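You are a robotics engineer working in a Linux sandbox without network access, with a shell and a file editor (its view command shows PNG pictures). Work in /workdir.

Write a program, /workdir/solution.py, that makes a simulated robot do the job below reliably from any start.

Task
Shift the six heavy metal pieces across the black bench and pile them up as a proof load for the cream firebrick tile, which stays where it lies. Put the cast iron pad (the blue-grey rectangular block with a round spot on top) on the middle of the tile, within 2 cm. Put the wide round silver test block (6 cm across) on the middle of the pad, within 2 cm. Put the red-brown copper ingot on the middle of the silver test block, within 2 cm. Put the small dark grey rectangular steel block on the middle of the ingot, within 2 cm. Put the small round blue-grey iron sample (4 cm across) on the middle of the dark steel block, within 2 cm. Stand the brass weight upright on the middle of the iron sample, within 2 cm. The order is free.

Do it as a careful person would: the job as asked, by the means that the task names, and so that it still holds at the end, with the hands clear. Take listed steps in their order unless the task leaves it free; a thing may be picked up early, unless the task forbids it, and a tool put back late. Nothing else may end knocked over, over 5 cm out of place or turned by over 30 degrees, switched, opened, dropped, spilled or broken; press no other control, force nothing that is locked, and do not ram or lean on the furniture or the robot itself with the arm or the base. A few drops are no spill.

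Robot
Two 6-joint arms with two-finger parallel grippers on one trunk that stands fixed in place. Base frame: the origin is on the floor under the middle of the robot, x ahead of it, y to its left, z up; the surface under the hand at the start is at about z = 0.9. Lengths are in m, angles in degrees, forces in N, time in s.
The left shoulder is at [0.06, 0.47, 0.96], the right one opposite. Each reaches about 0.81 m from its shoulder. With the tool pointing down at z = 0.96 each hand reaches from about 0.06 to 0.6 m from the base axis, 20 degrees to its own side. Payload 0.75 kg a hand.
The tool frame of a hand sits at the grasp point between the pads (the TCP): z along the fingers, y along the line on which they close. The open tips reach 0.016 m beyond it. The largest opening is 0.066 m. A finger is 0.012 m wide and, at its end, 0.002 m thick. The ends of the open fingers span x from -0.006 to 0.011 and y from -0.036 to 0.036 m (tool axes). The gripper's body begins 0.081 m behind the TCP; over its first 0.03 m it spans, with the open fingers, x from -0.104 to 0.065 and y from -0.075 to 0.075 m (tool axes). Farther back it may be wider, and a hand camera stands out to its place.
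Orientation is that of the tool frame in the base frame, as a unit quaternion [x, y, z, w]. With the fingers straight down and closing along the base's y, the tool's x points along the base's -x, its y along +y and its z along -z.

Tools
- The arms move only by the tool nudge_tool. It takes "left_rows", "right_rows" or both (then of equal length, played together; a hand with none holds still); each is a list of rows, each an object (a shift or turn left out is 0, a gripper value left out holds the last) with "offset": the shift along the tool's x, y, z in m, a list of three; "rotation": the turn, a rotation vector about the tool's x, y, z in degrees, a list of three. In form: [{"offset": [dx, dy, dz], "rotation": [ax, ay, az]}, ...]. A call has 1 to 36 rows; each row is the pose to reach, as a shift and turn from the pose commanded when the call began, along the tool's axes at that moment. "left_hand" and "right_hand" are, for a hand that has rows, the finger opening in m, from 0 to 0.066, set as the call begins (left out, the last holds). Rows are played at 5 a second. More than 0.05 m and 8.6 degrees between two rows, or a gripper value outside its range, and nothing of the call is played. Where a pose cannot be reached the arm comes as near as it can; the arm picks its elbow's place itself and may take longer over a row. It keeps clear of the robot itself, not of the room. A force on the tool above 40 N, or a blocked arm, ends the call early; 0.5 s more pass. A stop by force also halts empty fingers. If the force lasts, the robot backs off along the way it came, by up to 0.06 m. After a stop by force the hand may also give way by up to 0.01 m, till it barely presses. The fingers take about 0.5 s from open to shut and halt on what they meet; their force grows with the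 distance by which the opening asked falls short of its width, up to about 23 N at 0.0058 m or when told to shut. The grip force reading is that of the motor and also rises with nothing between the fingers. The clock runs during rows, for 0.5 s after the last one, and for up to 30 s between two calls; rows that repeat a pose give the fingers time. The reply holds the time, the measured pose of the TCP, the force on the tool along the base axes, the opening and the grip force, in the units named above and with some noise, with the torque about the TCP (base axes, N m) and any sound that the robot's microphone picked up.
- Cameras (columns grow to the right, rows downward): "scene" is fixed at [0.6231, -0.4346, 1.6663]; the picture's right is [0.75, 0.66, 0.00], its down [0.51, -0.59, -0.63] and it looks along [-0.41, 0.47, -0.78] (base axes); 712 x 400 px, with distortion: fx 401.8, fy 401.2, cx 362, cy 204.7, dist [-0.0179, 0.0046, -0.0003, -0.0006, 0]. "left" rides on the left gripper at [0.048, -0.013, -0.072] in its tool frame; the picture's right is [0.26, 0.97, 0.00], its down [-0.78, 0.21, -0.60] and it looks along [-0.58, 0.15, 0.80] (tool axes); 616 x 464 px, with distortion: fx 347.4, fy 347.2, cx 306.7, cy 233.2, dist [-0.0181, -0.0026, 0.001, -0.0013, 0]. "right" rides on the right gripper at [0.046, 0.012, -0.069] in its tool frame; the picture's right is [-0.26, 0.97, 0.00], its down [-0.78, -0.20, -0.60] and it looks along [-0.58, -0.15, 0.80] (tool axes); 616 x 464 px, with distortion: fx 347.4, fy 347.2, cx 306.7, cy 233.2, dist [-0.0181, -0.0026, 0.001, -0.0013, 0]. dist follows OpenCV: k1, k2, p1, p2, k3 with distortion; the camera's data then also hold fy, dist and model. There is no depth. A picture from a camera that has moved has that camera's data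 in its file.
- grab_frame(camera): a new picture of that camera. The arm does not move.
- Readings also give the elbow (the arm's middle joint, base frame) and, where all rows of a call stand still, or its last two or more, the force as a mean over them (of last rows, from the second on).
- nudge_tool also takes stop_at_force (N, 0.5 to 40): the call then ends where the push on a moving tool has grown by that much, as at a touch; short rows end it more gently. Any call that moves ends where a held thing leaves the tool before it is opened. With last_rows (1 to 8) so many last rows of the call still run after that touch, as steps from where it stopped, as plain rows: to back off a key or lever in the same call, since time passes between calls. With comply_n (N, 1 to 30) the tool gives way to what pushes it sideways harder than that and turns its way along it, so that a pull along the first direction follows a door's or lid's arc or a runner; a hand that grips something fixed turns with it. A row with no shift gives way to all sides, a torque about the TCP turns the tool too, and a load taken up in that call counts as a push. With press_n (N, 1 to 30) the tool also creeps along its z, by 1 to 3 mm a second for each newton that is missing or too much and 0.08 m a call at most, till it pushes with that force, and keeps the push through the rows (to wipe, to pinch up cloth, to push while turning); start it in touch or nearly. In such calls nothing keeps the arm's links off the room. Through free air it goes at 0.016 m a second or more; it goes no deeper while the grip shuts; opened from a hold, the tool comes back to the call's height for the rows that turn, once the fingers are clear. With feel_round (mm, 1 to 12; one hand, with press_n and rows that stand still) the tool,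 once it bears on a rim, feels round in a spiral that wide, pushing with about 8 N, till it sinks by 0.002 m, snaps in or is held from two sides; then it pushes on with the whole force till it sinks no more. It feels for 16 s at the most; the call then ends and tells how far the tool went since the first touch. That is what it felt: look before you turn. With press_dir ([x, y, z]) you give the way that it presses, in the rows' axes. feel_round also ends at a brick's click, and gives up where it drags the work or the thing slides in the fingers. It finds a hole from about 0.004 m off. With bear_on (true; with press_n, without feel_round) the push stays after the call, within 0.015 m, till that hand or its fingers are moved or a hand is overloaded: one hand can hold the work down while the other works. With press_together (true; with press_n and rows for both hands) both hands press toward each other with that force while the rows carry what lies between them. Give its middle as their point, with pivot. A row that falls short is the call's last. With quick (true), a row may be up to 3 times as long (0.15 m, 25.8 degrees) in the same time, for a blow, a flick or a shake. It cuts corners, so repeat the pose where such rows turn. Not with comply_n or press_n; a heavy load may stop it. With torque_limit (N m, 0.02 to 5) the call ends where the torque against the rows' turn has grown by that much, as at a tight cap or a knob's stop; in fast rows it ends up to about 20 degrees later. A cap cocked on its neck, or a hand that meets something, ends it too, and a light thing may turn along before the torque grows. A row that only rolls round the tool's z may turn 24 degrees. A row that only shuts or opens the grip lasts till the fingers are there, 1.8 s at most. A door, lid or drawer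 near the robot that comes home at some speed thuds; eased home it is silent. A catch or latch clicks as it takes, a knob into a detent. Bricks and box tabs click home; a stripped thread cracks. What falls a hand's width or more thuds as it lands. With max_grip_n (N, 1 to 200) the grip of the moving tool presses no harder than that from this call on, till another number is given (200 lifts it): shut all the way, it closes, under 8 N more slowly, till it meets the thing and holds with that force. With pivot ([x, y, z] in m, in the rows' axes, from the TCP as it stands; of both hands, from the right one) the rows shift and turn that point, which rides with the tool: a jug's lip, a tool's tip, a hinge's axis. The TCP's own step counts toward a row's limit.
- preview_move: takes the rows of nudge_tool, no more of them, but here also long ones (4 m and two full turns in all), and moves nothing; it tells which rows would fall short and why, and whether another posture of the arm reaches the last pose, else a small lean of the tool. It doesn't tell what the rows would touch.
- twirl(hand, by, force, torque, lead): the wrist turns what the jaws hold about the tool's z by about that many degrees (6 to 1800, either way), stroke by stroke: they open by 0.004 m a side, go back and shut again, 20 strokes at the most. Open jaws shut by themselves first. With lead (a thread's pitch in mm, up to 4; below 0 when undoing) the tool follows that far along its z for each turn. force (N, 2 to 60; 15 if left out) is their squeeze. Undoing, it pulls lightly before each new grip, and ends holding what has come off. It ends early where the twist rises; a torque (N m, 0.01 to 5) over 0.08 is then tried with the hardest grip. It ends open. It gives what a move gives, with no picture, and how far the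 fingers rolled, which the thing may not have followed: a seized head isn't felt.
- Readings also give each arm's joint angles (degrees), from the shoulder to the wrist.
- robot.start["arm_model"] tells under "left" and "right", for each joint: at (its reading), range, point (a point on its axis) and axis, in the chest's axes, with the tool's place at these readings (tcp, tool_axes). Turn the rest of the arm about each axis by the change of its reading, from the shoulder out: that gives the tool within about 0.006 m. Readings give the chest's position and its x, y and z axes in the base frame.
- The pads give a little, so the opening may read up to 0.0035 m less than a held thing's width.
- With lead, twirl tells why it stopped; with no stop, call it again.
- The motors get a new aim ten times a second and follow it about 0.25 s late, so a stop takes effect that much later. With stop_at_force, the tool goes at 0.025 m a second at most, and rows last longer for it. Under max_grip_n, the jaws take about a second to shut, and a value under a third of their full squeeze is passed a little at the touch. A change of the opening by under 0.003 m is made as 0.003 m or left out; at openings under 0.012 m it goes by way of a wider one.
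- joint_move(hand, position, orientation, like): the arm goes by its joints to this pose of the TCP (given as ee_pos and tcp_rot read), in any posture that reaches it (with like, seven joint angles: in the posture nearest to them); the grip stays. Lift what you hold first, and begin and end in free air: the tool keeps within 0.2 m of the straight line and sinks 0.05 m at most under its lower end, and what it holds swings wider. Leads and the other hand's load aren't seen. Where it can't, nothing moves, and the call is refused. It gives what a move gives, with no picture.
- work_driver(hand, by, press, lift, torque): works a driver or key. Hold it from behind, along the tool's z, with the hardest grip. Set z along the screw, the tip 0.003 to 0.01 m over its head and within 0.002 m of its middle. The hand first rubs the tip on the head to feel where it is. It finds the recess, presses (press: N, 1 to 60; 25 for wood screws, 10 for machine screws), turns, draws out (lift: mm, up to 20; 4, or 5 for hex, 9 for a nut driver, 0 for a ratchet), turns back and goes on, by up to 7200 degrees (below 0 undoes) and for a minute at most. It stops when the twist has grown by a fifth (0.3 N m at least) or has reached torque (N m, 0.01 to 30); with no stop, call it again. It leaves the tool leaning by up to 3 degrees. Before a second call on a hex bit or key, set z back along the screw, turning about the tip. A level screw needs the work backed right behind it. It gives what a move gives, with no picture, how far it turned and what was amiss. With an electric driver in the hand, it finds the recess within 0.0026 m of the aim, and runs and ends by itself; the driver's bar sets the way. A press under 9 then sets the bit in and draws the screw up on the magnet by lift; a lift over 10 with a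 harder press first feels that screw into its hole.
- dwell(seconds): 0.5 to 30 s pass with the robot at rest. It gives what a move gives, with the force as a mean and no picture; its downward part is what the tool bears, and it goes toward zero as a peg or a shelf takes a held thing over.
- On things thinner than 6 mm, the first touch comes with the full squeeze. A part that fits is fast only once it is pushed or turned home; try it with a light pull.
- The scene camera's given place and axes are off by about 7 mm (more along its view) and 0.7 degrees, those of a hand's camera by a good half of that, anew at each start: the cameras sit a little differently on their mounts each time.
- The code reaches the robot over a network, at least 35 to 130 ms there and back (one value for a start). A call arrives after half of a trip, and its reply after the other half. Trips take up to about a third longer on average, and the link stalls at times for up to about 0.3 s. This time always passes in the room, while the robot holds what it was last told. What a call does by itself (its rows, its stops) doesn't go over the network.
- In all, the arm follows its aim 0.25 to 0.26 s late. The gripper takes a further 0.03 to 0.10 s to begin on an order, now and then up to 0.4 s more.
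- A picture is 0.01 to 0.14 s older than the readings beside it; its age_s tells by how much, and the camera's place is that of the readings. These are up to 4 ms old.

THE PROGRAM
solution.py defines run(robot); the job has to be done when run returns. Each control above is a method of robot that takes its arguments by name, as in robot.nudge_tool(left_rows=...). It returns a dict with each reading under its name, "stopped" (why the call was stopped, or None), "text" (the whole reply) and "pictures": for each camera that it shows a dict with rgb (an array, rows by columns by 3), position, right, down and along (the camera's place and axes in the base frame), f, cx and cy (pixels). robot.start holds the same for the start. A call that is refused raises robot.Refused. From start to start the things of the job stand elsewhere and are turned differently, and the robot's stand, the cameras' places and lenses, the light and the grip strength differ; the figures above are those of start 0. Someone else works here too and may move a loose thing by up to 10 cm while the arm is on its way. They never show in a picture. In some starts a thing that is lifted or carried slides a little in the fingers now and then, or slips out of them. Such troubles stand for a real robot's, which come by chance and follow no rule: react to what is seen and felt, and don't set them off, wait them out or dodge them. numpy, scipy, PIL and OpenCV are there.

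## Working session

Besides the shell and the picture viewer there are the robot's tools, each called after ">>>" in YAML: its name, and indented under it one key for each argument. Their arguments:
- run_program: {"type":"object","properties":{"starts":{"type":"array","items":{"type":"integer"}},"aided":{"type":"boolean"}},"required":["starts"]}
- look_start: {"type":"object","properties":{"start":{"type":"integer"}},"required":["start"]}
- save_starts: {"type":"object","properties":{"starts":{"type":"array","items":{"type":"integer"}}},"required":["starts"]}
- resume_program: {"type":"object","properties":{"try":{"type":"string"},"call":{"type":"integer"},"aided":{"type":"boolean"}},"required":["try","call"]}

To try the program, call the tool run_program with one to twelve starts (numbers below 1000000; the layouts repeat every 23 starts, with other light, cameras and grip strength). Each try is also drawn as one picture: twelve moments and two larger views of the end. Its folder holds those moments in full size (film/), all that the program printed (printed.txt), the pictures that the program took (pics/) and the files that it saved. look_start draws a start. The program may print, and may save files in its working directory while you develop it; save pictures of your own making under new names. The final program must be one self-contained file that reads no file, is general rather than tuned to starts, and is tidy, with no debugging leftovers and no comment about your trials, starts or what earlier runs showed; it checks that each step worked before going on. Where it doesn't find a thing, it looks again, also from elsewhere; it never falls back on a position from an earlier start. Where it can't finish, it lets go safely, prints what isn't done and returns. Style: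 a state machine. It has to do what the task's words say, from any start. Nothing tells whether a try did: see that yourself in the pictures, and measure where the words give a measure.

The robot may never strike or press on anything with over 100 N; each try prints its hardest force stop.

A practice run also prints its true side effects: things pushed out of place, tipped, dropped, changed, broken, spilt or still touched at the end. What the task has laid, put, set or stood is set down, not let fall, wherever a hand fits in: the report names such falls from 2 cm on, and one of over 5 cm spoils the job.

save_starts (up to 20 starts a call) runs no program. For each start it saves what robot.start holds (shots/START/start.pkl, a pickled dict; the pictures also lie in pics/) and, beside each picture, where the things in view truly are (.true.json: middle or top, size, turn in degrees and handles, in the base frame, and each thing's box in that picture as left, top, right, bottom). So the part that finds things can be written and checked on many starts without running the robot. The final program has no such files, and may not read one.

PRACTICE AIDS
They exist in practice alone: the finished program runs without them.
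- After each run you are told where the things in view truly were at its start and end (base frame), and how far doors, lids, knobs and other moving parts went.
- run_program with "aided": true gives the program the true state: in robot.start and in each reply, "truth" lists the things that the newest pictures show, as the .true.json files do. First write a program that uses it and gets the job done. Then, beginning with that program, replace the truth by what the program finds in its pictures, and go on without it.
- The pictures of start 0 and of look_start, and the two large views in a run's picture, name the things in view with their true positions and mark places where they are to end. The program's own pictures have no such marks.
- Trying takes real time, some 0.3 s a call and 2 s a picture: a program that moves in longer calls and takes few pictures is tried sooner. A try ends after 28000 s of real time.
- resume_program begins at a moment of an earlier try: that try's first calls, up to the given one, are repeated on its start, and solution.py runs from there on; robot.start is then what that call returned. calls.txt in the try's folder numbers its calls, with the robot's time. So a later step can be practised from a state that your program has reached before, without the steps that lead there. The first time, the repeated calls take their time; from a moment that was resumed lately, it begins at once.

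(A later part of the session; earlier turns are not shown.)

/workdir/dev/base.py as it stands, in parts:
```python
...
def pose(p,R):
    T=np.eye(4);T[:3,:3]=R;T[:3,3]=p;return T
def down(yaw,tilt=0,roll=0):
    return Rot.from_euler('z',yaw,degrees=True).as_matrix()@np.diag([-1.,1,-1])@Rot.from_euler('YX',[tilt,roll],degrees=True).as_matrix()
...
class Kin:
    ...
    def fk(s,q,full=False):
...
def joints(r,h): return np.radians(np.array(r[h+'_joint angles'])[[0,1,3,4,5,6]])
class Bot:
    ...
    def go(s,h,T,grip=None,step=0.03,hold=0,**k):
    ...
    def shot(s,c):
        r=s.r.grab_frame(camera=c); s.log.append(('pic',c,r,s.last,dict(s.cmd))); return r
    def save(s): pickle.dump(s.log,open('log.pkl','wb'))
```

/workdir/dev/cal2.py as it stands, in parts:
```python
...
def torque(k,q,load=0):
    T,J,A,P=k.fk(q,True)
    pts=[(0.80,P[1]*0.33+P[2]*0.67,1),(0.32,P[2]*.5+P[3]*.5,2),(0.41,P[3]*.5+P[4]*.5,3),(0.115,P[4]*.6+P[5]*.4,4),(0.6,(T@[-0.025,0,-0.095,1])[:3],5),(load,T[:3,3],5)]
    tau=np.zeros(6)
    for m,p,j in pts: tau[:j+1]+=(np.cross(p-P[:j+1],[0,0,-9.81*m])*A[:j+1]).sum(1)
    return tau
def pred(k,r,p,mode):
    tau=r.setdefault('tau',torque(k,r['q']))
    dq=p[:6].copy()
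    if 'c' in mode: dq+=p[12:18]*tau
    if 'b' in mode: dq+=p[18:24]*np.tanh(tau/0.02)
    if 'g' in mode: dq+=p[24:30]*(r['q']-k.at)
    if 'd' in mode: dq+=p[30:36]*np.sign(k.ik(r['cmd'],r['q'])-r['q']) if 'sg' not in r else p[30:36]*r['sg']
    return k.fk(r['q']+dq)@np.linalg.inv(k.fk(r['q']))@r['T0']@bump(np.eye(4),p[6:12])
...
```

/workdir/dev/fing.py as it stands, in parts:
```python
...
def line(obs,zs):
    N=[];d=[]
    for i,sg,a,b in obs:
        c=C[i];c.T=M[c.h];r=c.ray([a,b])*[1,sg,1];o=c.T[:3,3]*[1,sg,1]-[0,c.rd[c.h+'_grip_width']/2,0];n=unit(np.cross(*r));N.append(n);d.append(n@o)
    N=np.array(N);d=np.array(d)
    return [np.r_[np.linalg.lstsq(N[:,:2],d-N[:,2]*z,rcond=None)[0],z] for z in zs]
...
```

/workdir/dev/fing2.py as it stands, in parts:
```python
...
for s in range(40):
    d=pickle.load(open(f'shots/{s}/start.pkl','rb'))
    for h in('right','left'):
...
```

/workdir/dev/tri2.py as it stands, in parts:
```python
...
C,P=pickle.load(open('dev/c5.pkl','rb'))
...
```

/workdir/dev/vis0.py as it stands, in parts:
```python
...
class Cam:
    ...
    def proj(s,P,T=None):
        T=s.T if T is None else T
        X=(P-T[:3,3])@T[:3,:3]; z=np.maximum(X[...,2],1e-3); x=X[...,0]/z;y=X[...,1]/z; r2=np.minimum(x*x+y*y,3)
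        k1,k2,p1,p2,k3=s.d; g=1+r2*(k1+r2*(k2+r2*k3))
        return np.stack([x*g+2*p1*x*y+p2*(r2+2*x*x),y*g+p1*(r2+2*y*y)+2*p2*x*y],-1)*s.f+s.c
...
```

```bash
cd /workdir; cat dev/tab.txt | head -80; cat dev/ex3.py; python -c "
import pickle
d=pickle.load(open('shots/0/start.pkl','rb'));print(d.keys());print(d['arm_model'])"
```

```text
--- 0 scene [ 0.6231 -0.4346  1.6663] [-0.4106  0.4726 -0.7798] 401.8 (400, 712, 3) L [0.2657, 0.1173, 1.1105] R [0.2761, -0.0897, 1.1103] chest [-0.0001, 0.0001, 0.9602]
    cast iron pad [0.412, -0.193, 0.91] [0.07, 0.05, 0.02] -90.0 [0.9, 0.92]
    firebrick tile [0.321, -0.069, 0.916] [0.114, 0.076, 0.032] -81.0 [0.9, 0.932]
    hardness test block [0.303, 0.068, 0.907] [0.06, 0.06, 0.015] 17.0 [0.9, 0.915]
    copper ingot sample [0.505, -0.175, 0.911] [0.08, 0.036, 0.022] -90.0 [0.9, 0.922]
    steel block [0.293, 0.151, 0.912] [0.05, 0.036, 0.025] 116.0 [0.9, 0.925]
    spark sample [0.294, 0.227, 0.909] [0.042, 0.042, 0.018] -76.0 [0.9, 0.918]
    brass weight [0.579, -0.095, 0.929] [0.041, 0.041, 0.059] -21.0 [0.9, 0.959]
    specimen mount [0.32, 0.295, 0.91] [0.038, 0.038, 0.02] -110.0 [0.9, 0.92]
   other: [('metallurgical microscope photo button', [0.384, 0.098, 0.946]), ('microscope lamp knob', [0.379, 0.16, 0.94]), ('metallurgical microscope power switch', [0.385, 0.05, 0.941]), ('focus knob', [0.46, 0.01, 0.948]), ('objective turret', [0.617, 0.108, 1.017]), ('specimen dryer heat switch', [0.455, 0.42, 0.943]), ('dishes drawer', [0.515, 0.07, 0.764]), ('specimen dryer power switch', [0.455, 0.47, 0.943])]
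--- 1 scene [-0.2339  1.0308  2.3271] [ 0.335  -0.6023 -0.7245] 532.1 (400, 712, 3) L [0.3966, 0.4707, 1.1082] R [0.2903, -0.2037, 1.1109] chest [0.0, -0.0, 0.9598]
    cast iron pad [0.322, -0.255, 0.91] [0.07, 0.05, 0.02] -90.0 [0.9, 0.92]
    firebrick tile [0.319, -0.117, 0.916] [0.114, 0.076, 0.032] -141.0 [0.9, 0.932]
    hardness test block [0.3, 0.028, 0.907] [0.06, 0.06, 0.015] -4.0 [0.9, 0.915]
    copper ingot sample [0.517, -0.296, 0.911] [0.08, 0.036, 0.022] -90.0 [0.9, 0.922]
    steel block [0.329, 0.109, 0.912] [0.05, 0.036, 0.025] 179.0 [0.9, 0.925]
    spark sample [0.356, 0.17, 0.909] [0.042, 0.042, 0.018] 108.0 [0.9, 0.918]
    brass weight [0.487, -0.185, 0.929] [0.041, 0.041, 0.059] 72.0 [0.9, 0.959]
   other: [('specimen dryer power switch', [0.455, 0.42, 0.943]), ('ultrasonic bath power switch', [0.444, 0.547, 0.945]), ('ultrasonic bath start button', [0.444, 0.588, 0.952]), ('specimen dryer heat switch', [0.455, 0.37, 0.943]), ('dryer fan', [0.55, 0.38, 0.982]), ('bath timer knob', [0.438, 0.645, 0.943]), ('metallurgical microscope power switch', [0.385, 0.0, 0.941]), ('microscope lamp knob', [0.379, 0.11, 0.94]), ('objective turret', [0.617, 0.058, 1.017])]
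--- 2 scene [ 0.5178 -0.5957  1.6689] [-0.1978  0.6154 -0.763 ] 422.3 (400, 712, 3) L [0.2805, 0.0749, 1.1094] R [0.2967, -0.1927, 1.1116] chest [-0.0001, 0.0, 0.9601]
    cast iron pad [0.349, -0.271, 0.91] [0.07, 0.05, 0.02] -90.0 [0.9, 0.92]
    firebrick tile [0.336, -0.125, 0.916] [0.114, 0.076, 0.032] -37.0 [0.9, 0.932]
    hardness test block [0.356, 0.0, 0.907] [0.06, 0.06, 0.015] -90.0 [0.9, 0.915]
    copper ingot sample [0.475, -0.282, 0.911] [0.08, 0.036, 0.022] -90.0 [0.9, 0.922]
    steel block [0.356, 0.149, 0.912] [0.05, 0.036, 0.025] 96.0 [0.9, 0.925]
    spark sample [0.297, 0.168, 0.909] [0.042, 0.042, 0.018] -175.0 [0.9, 0.918]
    brass weight [0.576, -0.257, 0.929] [0.041, 0.041, 0.059] 86.0 [0.9, 0.959]
    specimen mount [0.361, 0.23, 0.91] [0.038, 0.038, 0.02] -110.0 [0.9, 0.92]
   other: [('metallurgical microscope photo button', [0.384, 0.098, 0.946]), ('metallurgical microscope power switch', [0.385, 0.05, 0.941]), ('microscope lamp knob', [0.379, 0.16, 0.94]), ('focus knob', [0.46, 0.01, 0.948]), ('objective turret', [0.617, 0.108, 1.017]), ('dishes drawer', [0.515, 0.07, 0.764]), ('specimen dryer heat switch', [0.455, 0.42, 0.943])]
--- 3 scene [-0.1084 -0.7485  1.8229] [ 0.3589  0.4706 -0.8061] 509.5 (400, 712, 3) L [0.2738, 0.0969, 1.1097] R [0.3031, -0.7437, 1.0973] chest [0.0001, -0.0001, 0.9601]
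    cast iron pad [0.448, -0.244, 0.91] [0.07, 0.05, 0.02] -90.0 [0.9, 0.92]
    firebrick tile [0.328, -0.115, 0.916] [0.114, 0.076, 0.032] -40.0 [0.9, 0.932]
    hardness test block [0.344, 0.0, 0.907] [0.06, 0.06, 0.015] -90.0 [0.9, 0.915]
    copper ingot sample [0.441, -0.148, 0.911] [0.08, 0.036, 0.022] -90.0 [0.9, 0.922]
    steel block [0.336, 0.092, 0.912] [0.05, 0.036, 0.025] 179.0 [0.9, 0.925]
    spark sample [0.289, 0.152, 0.909] [0.042, 0.042, 0.018] 3.0 [0.9, 0.918]
    brass weight [0.531, -0.18, 0.929] [0.041, 0.041, 0.059] -92.0 [0.9, 0.959]
    specimen mount [0.349, 0.23, 0.91] [0.038, 0.038, 0.02] -110.0 [0.9, 0.92]
   other: [('metallurgical microscope photo button', [0.385, 0.098, 0.946]), ('metallurgical microscope power switch', [0.385, 0.05, 0.941]), ('microscope lamp knob', [0.379, 0.16, 0.94]), ('focus knob', [0.46, 0.01, 0.948]), ('objective turret', [0.617, 0.108, 1.017]), ('specimen dryer heat switch', [0.455, 0.42, 0.943]), ('dishes drawer', [0.515, 0.07, 0.764])]
--- 4 scene [0.4231 0.787  1.8859] [-0.0783 -0.6832 -0.726 ] 532.1 (400, 712, 3) L [0.2617, 0.1252, 1.1107] R [0.2625, -0.1243, 1.1105] chest [0.0001, 0.0002, 0.96]
    cast iron pad [0.379, -0.245, 0.91] [0.07, 0.05, 0.02] -90.0 [0.9, 0.92]
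    firebrick tile [0.355, -0.089, 0.916] [0.114, 0.076, 0.032] 27.0 [0.9, 0.932]
    hardness test block [0.336, 0.025, 0.907] [0.06, 0.06, 0.015] 75.0 [0.9, 0.915]
    copper ingot sample [0.455, -0.224, 0.911] [0.08, 0.036, 0.022] -90.0 [0.9, 0.922]
    steel block [0.308, 0.109, 0.912] [0.05, 0.036, 0.025] 6.0 [0.9, 0.925]
    spark sample [0.321, 0.212, 0.909] [0.042, 0.042, 0.018] -44.0 [0.9, 0.918]
    brass weight [0.537, -0.108, 0.929] [0.041, 0.041, 0.059] -118.0 [0.9, 0.959]
    specimen mount [0.354, 0.28, 0.91] [0.038, 0.038, 0.02] -110.0 [0.9, 0.92]
   other: [('metallurgical microscope photo button', [0.385, 0.148, 0.946]), ('metallurgical microscope power switch', [0.385, 0.1, 0.941]), ('microscope lamp knob', [0.379, 0.21, 0.94]), ('focus knob', [0.46, 0.06, 0.948]), ('objective turret', [0.617, 0.158, 1.017]), ('dishes drawer', [0.515, 0.12, 0.764])]
--- 5 scene [ 0.3989 -1.0035  1.6791] [-0.0284  0.8315 -0.5548] 532.1 (400, 712, 3) L [0.277, 0.0875, 1.1095] R [0.3103, -0.1712, 1.111] chest [0.0002, 0.0, 0.9599]
    cast iron pad [0.389, -0.239, 0.91] [0.07, 0.05, 0.02] -90.0 [0.9, 0.92]
    firebrick tile [0.406, -0.114, 0.916] [0.114, 0.076, 0.032] -97.0 [0.9, 0.932]
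    hardness test block [0.394, 0.002, 0.907] [0.06, 0.06, 0.015] -179.0 [0.9, 0.915]
    copper ingot sample [0.521, -0.193, 0.911] [0.08, 0.036, 0.022] -90.0 [0.9, 0.922]
    steel block [0.353, 0.11, 0.912] [0.05, 0.036, 0.025] -80.0 [0.9, 0.925]
    spark sample [0.386, 0.194, 0.909] [0.042, 0.042, 0.018] 76.0 [0.9, 0.918]
    brass weight [0.605, -0.156, 0.929] [0.041, 0.041, 0.059] 139.0 [0.9, 0.959]
    specimen mount [0.37, 0.258, 0.91] [0.038, 0.038, 0.02] -110.0 [0.9, 0.92]
   other: [('microscope lamp knob', [0.429, 0.11, 0.94]), ('metallurgical microscope photo button', [0.434, 0.048, 0.946]), ('metallurgical microscope power switch', [0.435, 0.0, 0.941]), ('focus knob', [0.51, -0.04, 0.948]), ('objective turret', [0.667, 0.058, 1.017]), ('specimen dryer power switch', [0.505, 0.42, 0.943])]
--- 6 scene [ 0.6683 -0.5012  1.6584] [-0.4197  0.4927 -0.7623] 411.5 (400, 712, 3) L [0.2786, 0.0812, 1.1096] R [0.2995, -0.19, 1.1109] chest [-0.0001, -0.0001, 0.9603]
    cast iron pad [0.43, -0.242, 0.91] [0.07, 0.05, 0.02] -90.0 [0.9, 0.92]
    firebrick tile [0.375, -0.117, 0.916] [0.114, 0.076, 0.032] -71.0 [0.9, 0.932]
    hardness test block [0.398, 0.003, 0.907] [0.06, 0.06, 0.015] 95.0 [0.9, 0.915]
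    copper ingot sample [0.525, -0.229, 0.911] [0.08, 0.036, 0.022] -90.0 [0.9, 0.922]
    steel block [0.391, 0.094, 0.912] [0.05, 0.036, 0.025] 87.0 [0.9, 0.925]
    spark sample [0.356, 0.178, 0.909] [0.042, 0.042, 0.018] 79.0 [0.9, 0.918]
    brass weight [0.604, -0.173, 0.929] [0.041, 0.041, 0.059] -48.0 [0.9, 0.959]
    specimen mount [0.37, 0.253, 0.91] [0.038, 0.038, 0.02] -110.0 [0.9, 0.92]
   other: [('metallurgical microscope photo button', [0.434, 0.098, 0.946]), ('metallurgical microscope power switch', [0.435, 0.05, 0.941]), ('microscope lamp knob', [0.429, 0.16, 0.94]), ('focus knob', [0.51, 0.01, 0.948]), ('objective turret', [0.667, 0.108, 1.017]), ('specimen dryer heat switch', [0.505, 0.42, 0.943]), ('dishes drawer', [0.565, 0.07, 0.764])]
--- 7 scene [ 0.3101 -0.72    1.492 ] [ 0.0715  0.8032 -0.5914] 505.1 (400, 712, 3) L [0.2598, 0.1292, 1.1106] R [0.2765, -0.0882, 1.1092] chest [0.0001, 0.0001, 0.9599]
    cast iron pad [0.385, -0.269, 0.91] [0.07, 0.05, 0.02] -90.0 [0.9, 0.92]
    firebrick tile [0.327, -0.068, 0.916] [0.114, 0.076, 0.032] -16.0 [0.9, 0.932]
    hardness test block [0.34, 0.092, 0.907] [0.06, 0.06, 0.015] 13.0 [0.9, 0.915]
    copper ingot sample [0.571, -0.206, 0.911] [0.08, 0.036, 0.022] -90.0 [0.9, 0.922]
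    steel block [0.293, 0.182, 0.912] [0.05, 0.036, 0.025] -56.0 [0.9, 0.925]
    spark sample [0.297, 0.26, 0.909] [0.042, 0.042, 0.018] 45.0 [0.9, 0.918]
    brass weight [0.449, -0.062, 0.929] [0.041, 0.041, 0.059] -24.0 [0.9, 0.959]
    specimen mount [0.32, 0.334, 0.91] [0.038, 0.038, 0.02] -110.0 [0.9, 0.92]
   other: [('metallurgical microscope photo button', [0.385, 0.098, 0.946]), ('microscope lamp knob', [0.379, 0.16, 0.94]), ('metallurgical microscope power switch', [0.385, 0.05, 0.941]), ('focus knob', [0.46, 0.01, 0.948]), ('objective turret', [0.617, 0.108, 1.017]), ('specimen dryer heat switch', [0.455, 0.42, 0.943]), ('dishes drawer', [0.515, 0.07, 0.764])]
--- 8 scene [0.0807 0.6181 1.7472] [ 0.2123 -0.6134 -0.7607] 420.2 (400, 712, 3) L [0.3002, 0.4709, 1.158] R [0.2813, -0.2166, 1.1472] chest [0.0002, 0.0001, 0.9601]
def run(robot):
    b=Bot(robot)
    b.go('left',pose([0.2,0.3,1.12],down(0)))
    h='right'
    b.go(h,pose([0.36,-0.09,1.0],down(117)),hold=2)
    b.go(h,pose([0.36,-0.09,0.965],down(117)),hold=2); b.shot(h)
    def step(d,shot=True,**k):
        X=b.cmd[h].copy();X[:3,3]+=d;r=b.go(h,X,**k);q=joints(r,h)
        print(d,X[2,3].round(4),r[h+'_ee_pos'],np.degrees(b.kin[h].ik(X,q)-q).round(1),r[h+'_ft_force'],r[h+'_grip_width'],r[h+'_grasp_force'])
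        if shot:b.shot(h)
    for i in range(12): step([0,0,-0.004])
    step([0,0,0.1],False)
    # grip the pad, lift it, put it back
    b.go(h,pose([0.382,-0.245,1.0],down(90)),hold=2); b.shot(h)
    step([0,0,-.05],hold=2);step([0,0,-.025],hold=2);step([0,0,-.012],hold=2)
    step([0,0,0],grip=0.0,hold=5)
    for i in range(6): step([0,0,0.005])
    step([0,0,0.05],hold=2);step([0,0.04,0.03],hold=2);step([0,-0.04,-0.03],hold=2);step([0,0,-0.045],hold=2)
    for i in range(10): step([0,0,-0.004],shot=False)
    b.shot(h)
    step([0,0,0],grip=0.066,hold=4)
    step([0,0,0.08])
    b.save()
dict_keys(['stopped', 'text', 'time_s', 'left_ee_pos', 'left_tcp_rot', 'left_ft_force', 'left_ft_torque', 'left_grip_width', 'left_grasp_force', 'left_joint angles', 'left_elbow', 'right_ee_pos', 'right_tcp_rot', 'right_ft_force', 'right_ft_torque', 'right_grip_width', 'right_grasp_force', 'right_joint angles', 'right_elbow', 'chest position', 'chest axes', 'pictures', 'arm_model'])
{'left': {'at': [59.76, 11.51, 0.0, 65.34, -0.01, 103.73, 59.64], 'range': [[-175.0, 175.0], [-104.0, 70.0], [0.0, 0.0], [2.0, 178.0], [-175.0, 175.0], [-105.0, 126.0], [-175.0, 175.0]], 'point': [[0.06, 0.47, -0.048], [0.06, 0.47, 0.0], [0.06, 0.47, 0.0], [0.1195, 0.3679, 0.2821], [0.2176, 0.1996, 0.3276], [0.2667, 0.1155, 0.3503], [0.2661, 0.1164, 0.2456]], 'axis': [[0.0, 0.0, -1.0], [0.8639, 0.5036, 0.0], [0.0, 0.0, 0.0], [0.8639, 0.5036, 0.0], [-0.4904, 0.8413, -0.2274], [0.8639, 0.5037, 0.0002], [0.005, -0.009, 0.9999]], 'slides': [False, False, False, False, False, False, False], 'tcp': [0.2657, 0.1173, 0.1506], 'tool_axes': [[-1.0, 0.0012, 0.0042], [0.0013, 1.0, 0.009], [-0.0042, 0.009, -1.0]]}, 'right': {'at': [60.42, 18.49, 0.0, 55.2, 0.01, 106.91, 60.35], 'range': [[-175.0, 175.0], [-104.0, 70.0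], [0.0, 0.0], [2.0, 178.0], [-175.0, 175.0], [-105.0, 126.0], [-175.0, 175.0]], 'point': [[0.06, -0.47, -0.0481], [0.06, -0.47, 0.0], [0.06, -0.47, 0.0], [0.1348, -0.3382, 0.2656], [0.2296, -0.1712, 0.3218], [0.2769, -0.0878, 0.3499], [0.2764, -0.0887, 0.2452]], 'axis': [[0.0, 0.0, 1.0], [-0.8697, 0.4936, 0.0], [0.0, 0.0, 0.0], [-0.8697, 0.4936, 0.0], [0.4737, 0.8347, 0.2809], [-0.8697, 0.4936, 0.0001], [-0.0053, -0.0091, -0.9999]], 'slides': [False, False, False, False, False, False, False], 'tcp': [0.276, -0.0896, 0.1502], 'tool_axes': [[-1.0, -0.0006, 0.0045], [-0.0006, 1.0, -0.0091], [-0.0045, -0.0091, -0.9999]]}}
```

View /workdir/start0/pics/000_scene.png

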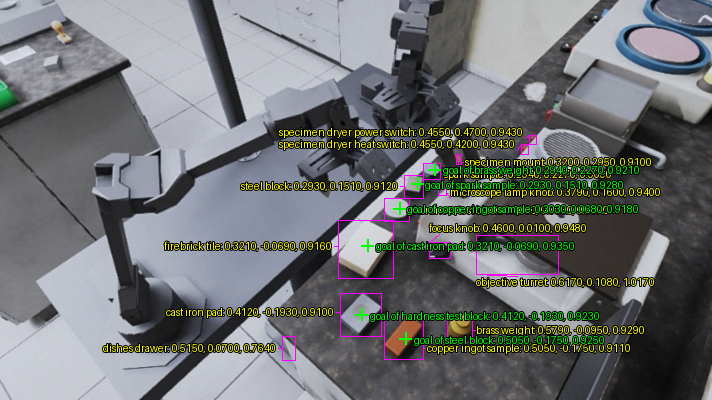

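View /workdir/start0/pics/000_right.png

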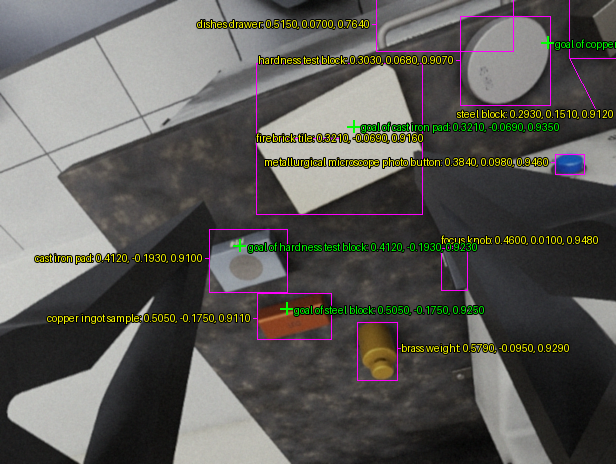

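```bash
cd /workdir; cat dev/crops.py | head -30; cat dev/tri2.py | head -30; head -12 runs/006_start4/calls.txt | cut -c1-300; ls runs runs/006_start4 runs/006_start4/pics | head -30; python - <<'E'
import json
print(json.load(open('shots/0/pics/000_left.json')))
print(json.load(open('shots/0/pics/000_left.true.json'))['things'][0])
E
```

```text
import json,cv2,numpy as np
names=['cast iron pad','firebrick tile','hardness test block','copper ingot sample','steel block','spark sample','brass weight']
rows=[]
for n in names:
    c=[]
    for s in range(40):
        for cam in ['left','right']:
            for t in json.load(open(f'shots/{s}/pics/000_{cam}.true.json'))['things']:
                if t['name']==n and 'box' in t:
                    b=t['box']
                    if b[0]>5 and b[1]>5 and b[2]<610 and b[3]<460: c.append(((b[2]-b[0])*(b[3]-b[1]),s,cam,b))
    c.sort(reverse=True); row=[]
    for a,s,cam,b in c[:16:2]:
        im=cv2.imread(f'shots/{s}/pics/000_{cam}.png'); h=int(max(b[2]-b[0],b[3]-b[1])*0.6)
        p=cv2.getRectSubPix(im,(2*h,2*h),((b[0]+b[2])/2,(b[1]+b[3])/2))
        row.append(cv2.resize(p,(230,230),interpolation=cv2.INTER_CUBIC))
    rows.append(np.hstack(row))
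cv2.imwrite('dev/m1.png',np.vstack(rows))
import sys; sys.path.insert(0,'dev')
from vis0 import *
np.set_printoptions(suppress=True,linewidth=200,precision=4)
C,P=pickle.load(open('dev/c5.pkl','rb'))
def tri(obs):
    A=0;b=0
    for i,uv in obs:
        d=unit(C[i].ray(uv)[0]);M=np.eye(3)-np.outer(d,d);A=A+M;b=b+M@C[i].T[:3,3]
    X=np.linalg.solve(A,b);return X-[0.39,0.16,0.9],[np.round(np.linalg.norm(C[i].proj(X)-uv),1) for i,uv in obs]
def pl(i,uv,ax,v):
    d=C[i].ray(uv)[0];o=C[i].T[:3,3];return o+d*(v-o[ax])/d[ax]-[0.39,0.16,0.9]
if __name__=='__main__':
  for i,pts in((20,[(332,92),(360,180),(346,272),(274,288),(216,200)]),(21,[(368,121),(398,190),(388,292),(312,312),(268,217)])):
    print([pl(i,p,1,0.072)[[0,2]] for p in pts])
  print('eye1',tri([(23,(346,362)),(24,(328,385)),(25,(248,370)),(26,(224,337))]))
  print('eye2',tri([(23,(399,355)),(24,(385,361)),(25,(336,383)),(26,(269,349))]))
  print('eye axis',[pl(20,p,1,0.13) for p in[(320,283),(415,364)]])
  print('blue',tri([(23,(318,166)),(24,(294,165)),(25,(316,128)),(26,(279,139))]))
  print('box',[pl(27,p,1,0.30) for p in[(372,175),(388,98),(466,108),(471,172)]], tri([(26,(460,205)),(27,(388,98))]))
  for i in(0,2,4,6,8,10):
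    c=C[i];M=np.linalg.inv(c.tools[c.h])@c.T;print(i,c.rd[c.h+'_grip_width'],M[:3,3],M[:3,2])
1 2.0 s nudge_tool
2 6.0 s nudge_tool
3 7.3 s nudge_tool
4 7.4 s grab_frame
5 8.2 s nudge_tool
6 8.2 s grab_frame
7 9.0 s nudge_tool
8 9.1 s grab_frame
9 9.9 s nudge_tool
10 10.0 s grab_frame
11 10.8 s nudge_tool
12 10.8 s grab_frame
runs:
003_start0
004_start0
004_start4
004_start6
005_start4
006_start4

runs/006_start4:
calls.txt
film
film.png
log.pkl
pics
printed.txt
solution.py

runs/006_start4/pics:
000_left.json
000_left.png
000_right.json
000_right.png
000_scene.json
000_scene.png
005_right.json
005_right.png
007_right.json
007_right.png
009_right.json
009_right.png
{'position': [0.2177, 0.1038, 1.1832], 'right': [-0.2541, 0.9671, 0.0105], 'down': [0.7783, 0.198, 0.5958], 'along': [0.5742, 0.1596, -0.803], 'f': 347.4, 'cx': 306.7, 'cy': 233.2, 'fy': 347.2, 'dist': [-0.0181, -0.0026, 0.001, -0.0013, 0], 'model': 'radial', 'age_s': 0.099}
{'name': 'cast iron pad', 'centre': [0.412, -0.193, 0.91], 'size': [0.07, 0.05, 0.02], 'yaw': -90.0, 'tilt': 0, 'foot_top_z': [0.9, 0.92]}
```

```bash
cd /workdir; cat > dev/cr2.py <<'E'
import sys; sys.path.insert(0,'dev')
from vis0 import *
import json
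ims=[]
for s in range(40):
    d=pickle.load(open(f'shots/{s}/start.pkl','rb'));rgb=d['pictures']['left']['rgb']
    th=json.load(open(f'shots/{s}/pics/000_left.true.json'))['things']
    for t in th:
        if t['name']=='steel block':
            l,tp,r,b=t['box'];cx,cy=int((l+r)/2),int((tp+b)/2)
            im=np.pad(rgb,((200,200),(200,200),(0,0)))[cy+200-75:cy+200+75,cx+200-110:cx+200+110,::-1].copy()
            cv2.putText(im,str(s),(2,12),0,0.45,(0,255,0));ims.append(im)
print(len(ims));ims=ims[:30]
while len(ims)%6: ims.append(ims[0]*0)
cv2.imwrite('dev/m1.png',np.vstack([np.hstack(ims[i:i+6]) for i in range(0,len(ims),6)]))
E
python dev/cr2.py
```

```text
Traceback (most recent call last):
  File "/workdir/dev/cr2.py", line 10, in <module>
    l,tp,r,b=t['box'];cx,cy=int((l+r)/2),int((tp+b)/2)
             ~^^^^^^^
KeyError: 'box'
```

View /workdir/dev/m1.png

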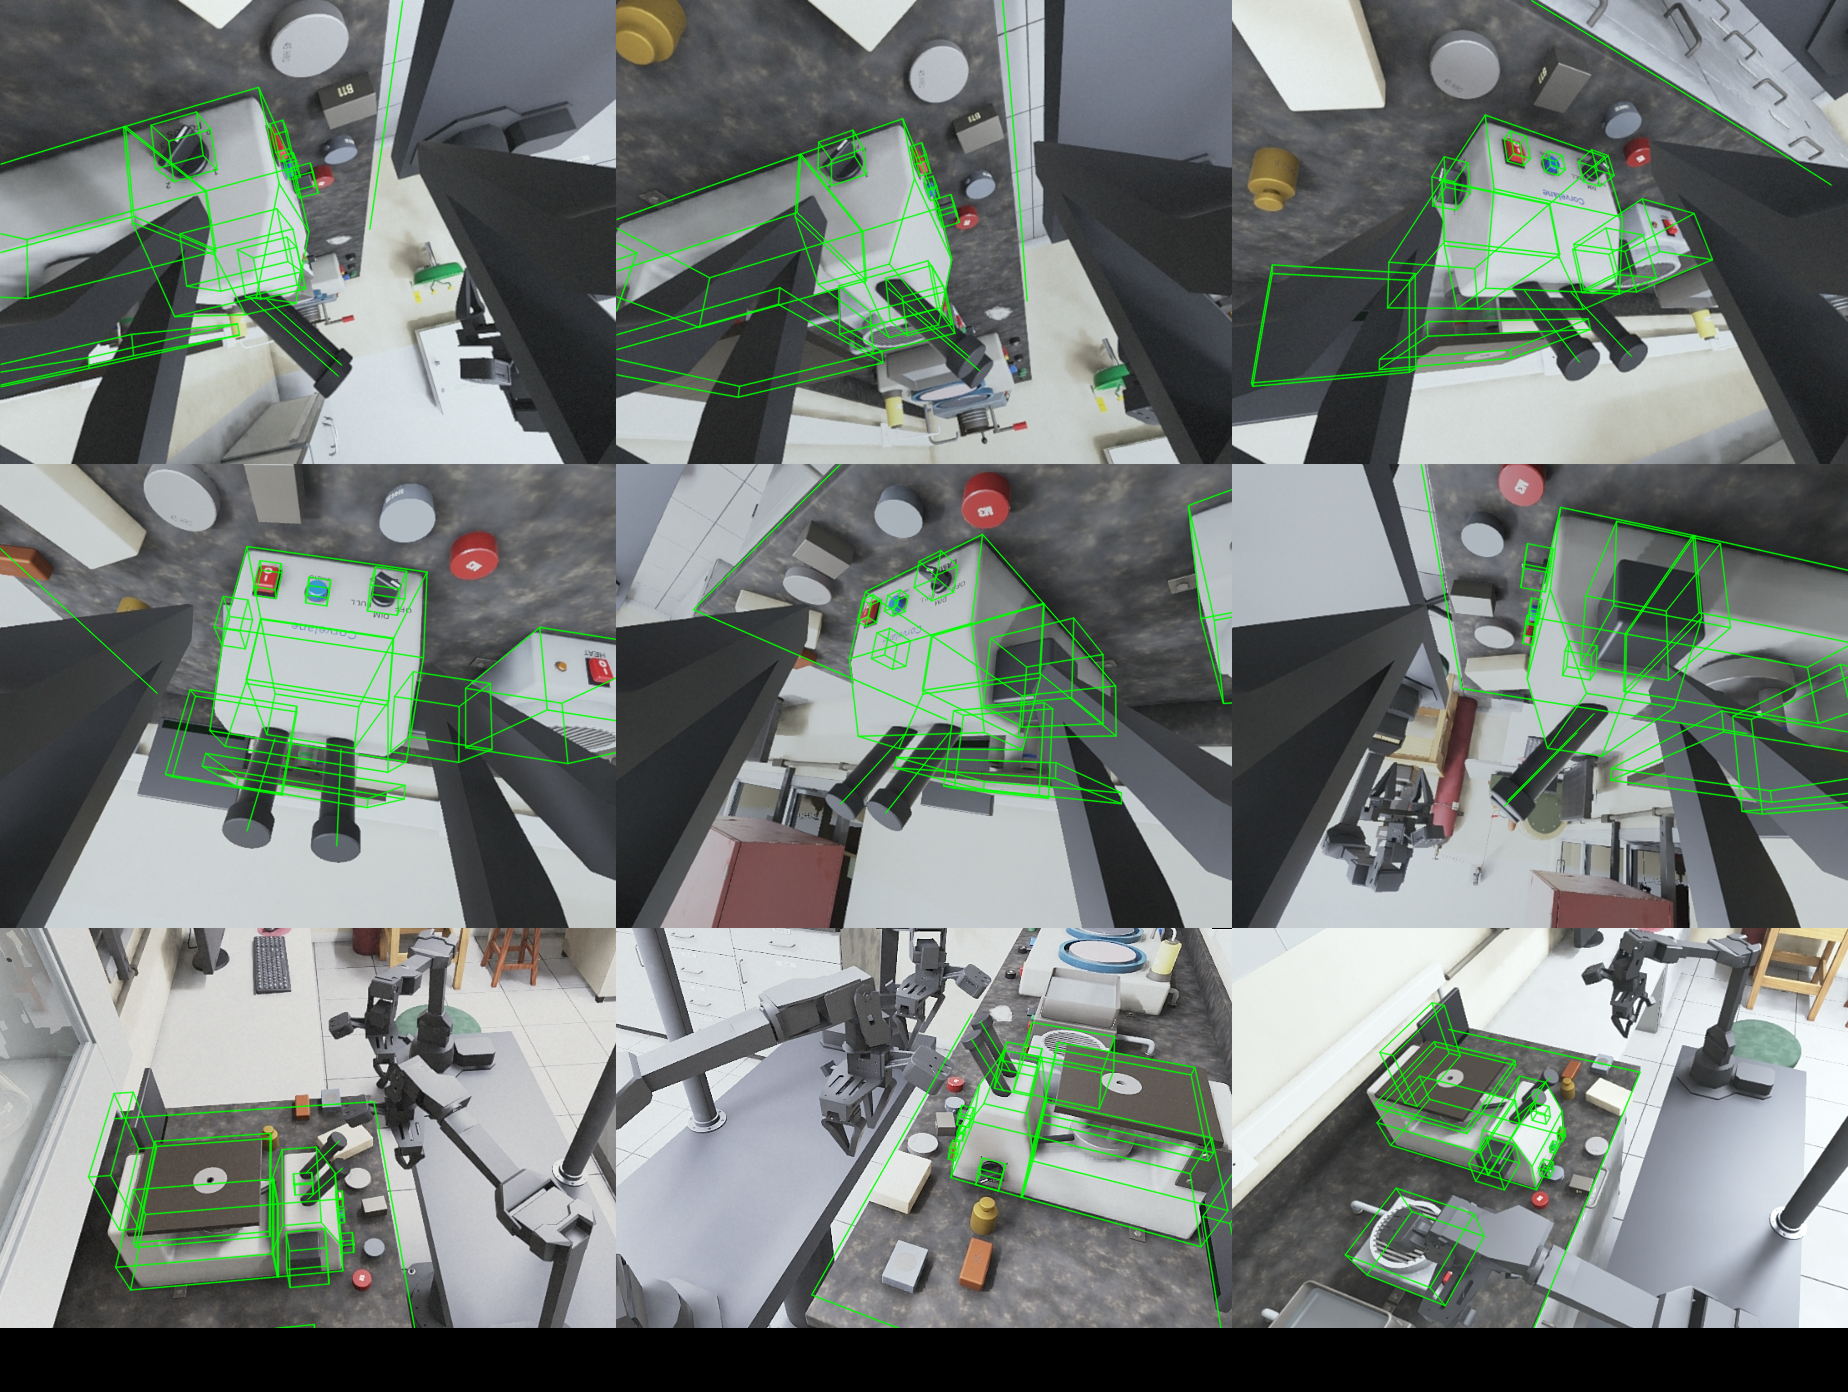

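```bash
cd /workdir; sed -i "s/if t\['name'\]=='steel block':/if t['name']=='steel block' and 'box' in t:/" dev/cr2.py; python dev/cr2.py
```

```text
37
```

View /workdir/dev/m1.png

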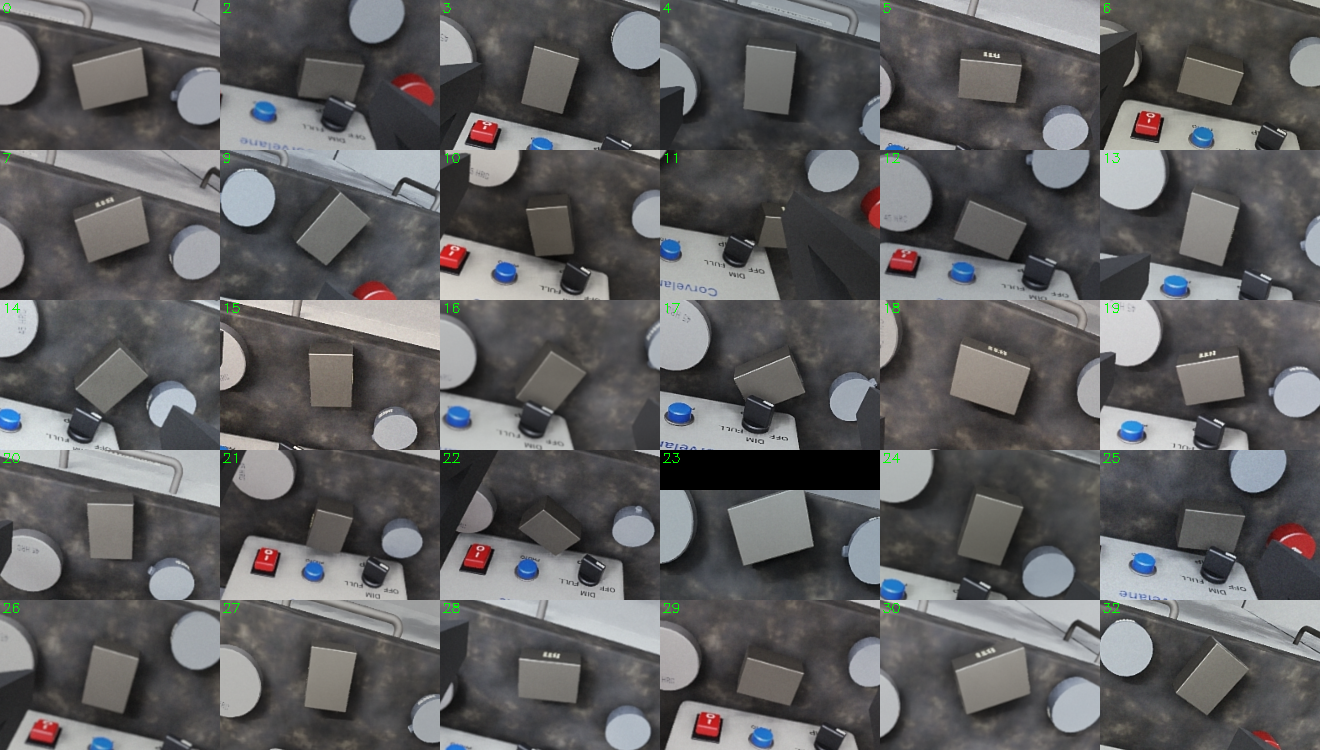

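```bash
cd /workdir; cat > dev/gr.py <<'E'
import sys; sys.path.insert(0,'dev')
from tri2 import *
for i,c in enumerate(C):
    o='left' if c.h=='right' else 'right'
    p=c.tools[o][:3,3]-0.08*c.tools[o][:3,2]
    X=(p-c.T[:3,3])@c.T[:3,:3];print(i,c.h,X.round(2),c.proj(p).round())
E
python dev/gr.py; cat dev/tri.py | head -30
```

```text
0 right [ 0.53 -0.45 -0.36] [-248779.  212753.]
1 right [ 0.53 -0.45 -0.36] [-248634.  212731.]
2 right [ 0.53 -0.45 -0.36] [-248491.  213029.]
3 right [ 0.53 -0.45 -0.36] [-248211.  212880.]
4 right [ 0.53 -0.45 -0.36] [-248228.  212928.]
5 right [ 0.53 -0.45 -0.36] [-248228.  213011.]
6 left [0.13 0.64 0.43] [405. 723.]
7 left [0.13 0.64 0.43] [409. 724.]
8 left [0.13 0.64 0.43] [409. 726.]
9 left [0.13 0.64 0.43] [409. 726.]
10 left [0.14 0.64 0.43] [410. 726.]
11 left [0.13 0.64 0.43] [409. 728.]
12 right [0.06 0.03 0.33] [367. 268.]
13 right [0.06 0.03 0.33] [366. 269.]
14 right [0.06 0.04 0.33] [366. 270.]
15 right [0.06 0.04 0.33] [366. 270.]
16 right [0.06 0.04 0.33] [366. 272.]
17 right [0.06 0.04 0.33] [367. 272.]
18 right [0.06 0.04 0.33] [367. 273.]
19 right [0.29 0.13 0.49] [508. 326.]
20 right [0.34 0.13 0.53] [526. 318.]
21 right [0.36 0.16 0.57] [523. 332.]
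22 right [0.32 0.17 0.44] [560. 364.]
23 right [0.35 0.05 0.24] [779. 300.]
24 right [0.32 0.06 0.2 ] [813. 337.]
25 left [-0.43 -0.02  0.08] [-1499.   143.]
26 left [-0.5   0.09  0.47] [-55. 295.]
27 left [-0.28  0.23  0.68] [166. 348.]
28 left [-0.3   0.27  0.71] [157. 365.]
import sys; sys.path.insert(0,'dev')
from cal2 import *
st,res=D['004_start4'];P={};K={}
for h in('right','left'):
    K[h]=Kin(st,h);g=[r for r in res if r['h']==h and r['f']['frac']>0.7 and r['f']['n']>150 and len(r['f']['objs'])>=3]
    P[h]=fit(K[h],g,'c')[0]
log=pickle.load(open('runs/005_start4/log.pkl','rb'));C=[]
for e in log:
    if e[0]=='pic':
        h=e[1];c=Cam(e[2]['pictures'][h]);c.T=pred(K[h],dict(q=joints(e[3],h),T0=c.T0),P[h],'c');c.h=h;c.rd=e[3]
        c.tools={a:K[a].fk(joints(e[3],a)+P[a][:6]+P[a][12:18]*torque(K[a],joints(e[3],a))) for a in K}
        C.append(c)
pickle.dump((C,P),open('dev/c5.pkl','wb'))
```

```bash
cd /workdir; cat > dev/ex4.py <<'E'
def run(robot):
    b=Bot(robot)
    import pickle
    b.go('left',pose([0.22,0.13,1.13],down(0)),hold=1)
    T=pose(np.array(VIEW[0]),np.array(VIEW[1]))
    r=robot.joint_move(hand='right',position=VIEW[0],orientation=VIEW[2]); b.cmd['right']=T; b.last=r
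    for yaw in(0,-45,-90,-135,-180):
        b.go('left',pose([0.22,0.13,1.13],down(yaw)),hold=2); b.shot('right')
    b.save()
E
python - <<'E'
import sys; sys.path.insert(0,'dev')
from tri2 import *
c=C[12];print(c.tools['right'],c.tools['left'],c.T,c.rd['right_ee_pos'],c.rd['right_tcp_rot'],c.rd['left_ee_pos'],c.rd['left_tcp_rot'],c.rd['left_joint angles'])
im=cv2.resize((255*(c.rgb[...,::-1]/255.)**0.6).astype(np.uint8),None,fx=2,fy=2,interpolation=cv2.INTER_CUBIC);cv2.imwrite('dev/m1.png',im)
E
```

```text
[[ 0.0094 -0.997  -0.0762  0.1909]
 [-0.6316 -0.065   0.7726 -0.1008]
 [-0.7753  0.0409 -0.6303  1.0488]
 [ 0.      0.      0.      1.    ]] [[ 0.0104  0.9999 -0.0048  0.1669]
 [ 0.9996 -0.0106 -0.0267  0.1402]
 [-0.0267 -0.0045 -0.9996  1.0015]
 [ 0.      0.      0.      1.    ]] [[-0.9663  0.2406  0.0917  0.1841]
 [ 0.1051  0.0432  0.9935 -0.193 ]
 [ 0.2351  0.9697 -0.0671  1.0579]
 [ 0.      0.      0.      1.    ]] [0.1898, -0.0998, 1.0472] [0.669, -0.607, -0.312, -0.295] [0.1692, 0.1417, 1.0033] [0.71, 0.705, 0.0, 0.005] [71.8, -1.8, 0.0, 103.1, -0.3, 78.2, -18.6]
```

View /workdir/dev/m1.png

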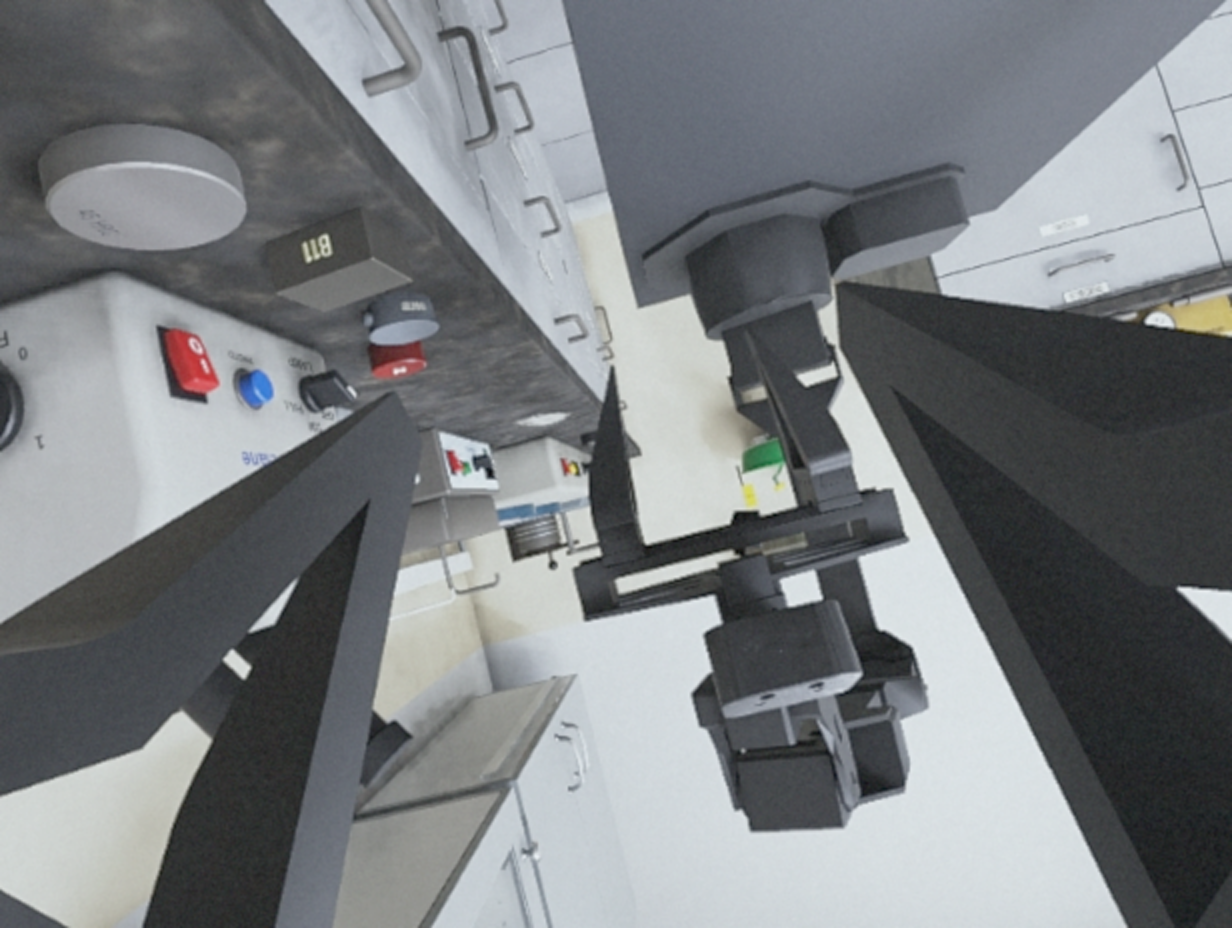

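```bash
cd /workdir; cat > dev/ex4.py <<'E'
def run(robot):
    b=Bot(robot)
    b.go('left',pose([0.17,0.14,1.11],down(0)),hold=1)
    b.go('left',pose([0.17,0.14,1.01],down(0)),hold=1)
    q=[0.669, -0.607, -0.312, -0.295]
    b.go('right',pose([0.19,-0.12,1.11],down(0)),hold=1)
    b.go('right',pose([0.19,-0.12,1.11],down(90)),hold=1)
    b.go('right',pose([0.19,-0.10,1.055],Rot.from_quat(q).as_matrix()),hold=1)
    for yaw in(0,-45,-90,-135,-180):
        b.go('left',pose([0.17,0.14,1.01],down(yaw)),hold=2); b.shot('right')
    b.go('left',pose([0.17,0.14,1.01],down(-90)),hold=2)
    b.go('left',pose([0.17,0.14,1.01],down(0)),hold=2)
    b.go('left',pose([0.17,0.14,1.01],down(90)),hold=2); b.shot('right')
    b.save()
E
cat dev/base.py dev/ex4.py > solution.py
```

```text
(no output)
```

>>> run_program:
  starts: [4]

```text
start 4: the program ran to its end; ended at 30 s after 19 calls; force stops 0; side effects: none; picture: runs/007_start4/film.png
truly, at the start (base frame, m): cast iron pad middle [0.379, -0.245, 0.91], turned -90.0 degrees; firebrick tile middle [0.355, -0.089, 0.916], turned 27.0 degrees; hardness test block middle [0.336, 0.025, 0.907], turned 75.0 degrees; copper ingot sample middle [0.455, -0.224, 0.911], turned -90.0 degrees; steel block middle [0.308, 0.109, 0.912], turned 6.0 degrees; spark sample middle [0.321, 0.212, 0.909], turned -44.0 degrees; brass weight middle [0.537, -0.108, 0.929], turned -118.0 degrees; metallurgical microscope photo button middle [0.385, 0.148, 0.946], slid to -0.0 (shut 0.0, open 0.004); metallurgical microscope power switch middle [0.385, 0.1, 0.941], turned to -0.0 degrees (shut 0.0, open 24.0); microscope lamp knob middle [0.379, 0.21, 0.94], turned to 0.0 degrees (shut 0.0, open 120.0);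 focus knob middle [0.46, 0.06, 0.948], turned to 0.0 degrees (shut 0.0, open 270.0); specimen mount middle [0.354, 0.28, 0.91], turned -110.0 degrees; objective turret middle [0.617, 0.158, 1.017], turned to 0.0 degrees (shut 0.0, open 120.0); dishes drawer middle [0.515, 0.12, 0.764], slid to 0.0 (shut 0.0, open 0.44)
truly, at the end (base frame, m): cast iron pad middle [0.379, -0.245, 0.91], turned -90.0 degrees; firebrick tile middle [0.355, -0.089, 0.916], turned 27.0 degrees; hardness test block middle [0.336, 0.025, 0.907], turned 75.0 degrees; copper ingot sample middle [0.455, -0.224, 0.911], turned -90.0 degrees; steel block middle [0.308, 0.109, 0.912], turned 6.0 degrees; spark sample middle [0.321, 0.212, 0.909], turned -44.0 degrees; brass weight middle [0.537, -0.108, 0.929], turned -118.0 degrees; metallurgical microscope photo button middle [0.385, 0.148, 0.946], slid to -0.0 (shut 0.0, open 0.004); metallurgical microscope power switch middle [0.385, 0.1, 0.941], turned to -0.0 degrees (shut 0.0, open 24.0); microscope lamp knob middle [0.379, 0.21, 0.94], turned to 0.0 degrees (shut 0.0, open 120.0); specimen mount middle [0.354, 0.28, 0.91], turned -110.0 degrees; focus knob middle [0.46, 0.06, 0.948], turned to 0.0 degrees (shut 0.0, open 270.0); dishes drawer middle [0.515, 0.12, 0.764], slid to 0.0 (shut 0.0, open 0.44)
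truly, parts that move: metallurgical microscope photo button slides from 0 (shut) to 4 (open) mm: -0 at the start, -0 to -0 on the way, -0 at the end; metallurgical microscope power switch turns from 0 (shut) to 24 (open) degrees: -0 at the start, -0 to -0 on the way, -0 at the end; microscope lamp knob turns from 0 (shut) to 120 (open) degrees: 0 at the start, 0 to 0 on the way, 0 at the end; focus knob turns from 0 (shut) to 270 (open) degrees: 0 at the start, 0 to 0 on the way, 0 at the end; objective turret turns from 0 (shut) to 120 (open) degrees: 0 at the start, 0 to 0 on the way, 0 at the end; dishes drawer slides from 0 (shut) to 440 (open) mm: 0 at the start, 0 to 0 on the way, 0 at the end
```

```bash
cd /workdir; cat > dev/gr.py <<'E'
import sys; sys.path.insert(0,'dev')
from cal2 import *
C5,P=pickle.load(open('dev/c5.pkl','rb'))
log=pickle.load(open('runs/007_start4/log.pkl','rb'));st=log[0][1];K={h:Kin(st,h) for h in P};C=[]
for e in log:
    if e[0]=='pic':
        h=e[1];c=Cam(e[2]['pictures'][h]);c.T=pred(K[h],dict(q=joints(e[3],h),T0=c.T0),P[h],'c');c.h=h;c.rd=e[3]
        c.tools={a:K[a].fk(joints(e[3],a)+P[a][:6]+P[a][12:18]*torque(K[a],joints(e[3],a))) for a in K}
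        C.append(c)
def box(lo,hi):
    c=np.array([[x,y,z] for x in(lo[0],hi[0]) for y in(lo[1],hi[1]) for z in(lo[2],hi[2])]);return [(c[a],c[b]) for a in range(8) for b in range(a) if bin(a^b).count('1')==1]
def ortho(c,ax,sg,d=0):
    # resample onto a plane through the tool axis
    T=c.tools['left'];u=np.arange(-.14,.11,.0005);z=np.arange(-.26,.03,.0005);U,Z=np.meshgrid(u,z)
    X=np.zeros(U.shape+(3,));X[...,ax]=U;X[...,2]=Z;X[...,1-ax]=d
    uv=c.proj(X@T[:3,:3].T+T[:3,3]).astype(np.float32)
    im=cv2.remap((255*(c.rgb[...,::-1]/255.)**0.5).astype(np.uint8),uv[...,0],uv[...,1],cv2.INTER_CUBIC)
    for v in np.arange(-.14,.11,.02):
        x=int(round((v+.14)/.0005));cv2.line(im,(x,0),(x,999),(0,255,0) if abs(v)>1e-6 else (0,0,255),1);cv2.putText(im,str(int(round(v*100))),(x+2,10),0,.35,(0,0,255))
    for v in np.arange(-.26,.03,.02):
        y=int(round((v+.26)/.0005));cv2.line(im,(0,y),(999,y),(0,255,0) if abs(v)>1e-6 else (0,0,255),1);cv2.putText(im,str(int(round(v*100))),(2,y+10),0,.35,(0,0,255))
    return im
if __name__=='__main__':
    cv2.imwrite('dev/m1.png',np.hstack([ortho(C[0],0,1,0),ortho(C[4],0,1,0),ortho(C[2],1,1,0)]))
E
python dev/gr.py
```

```text
(no output)
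```

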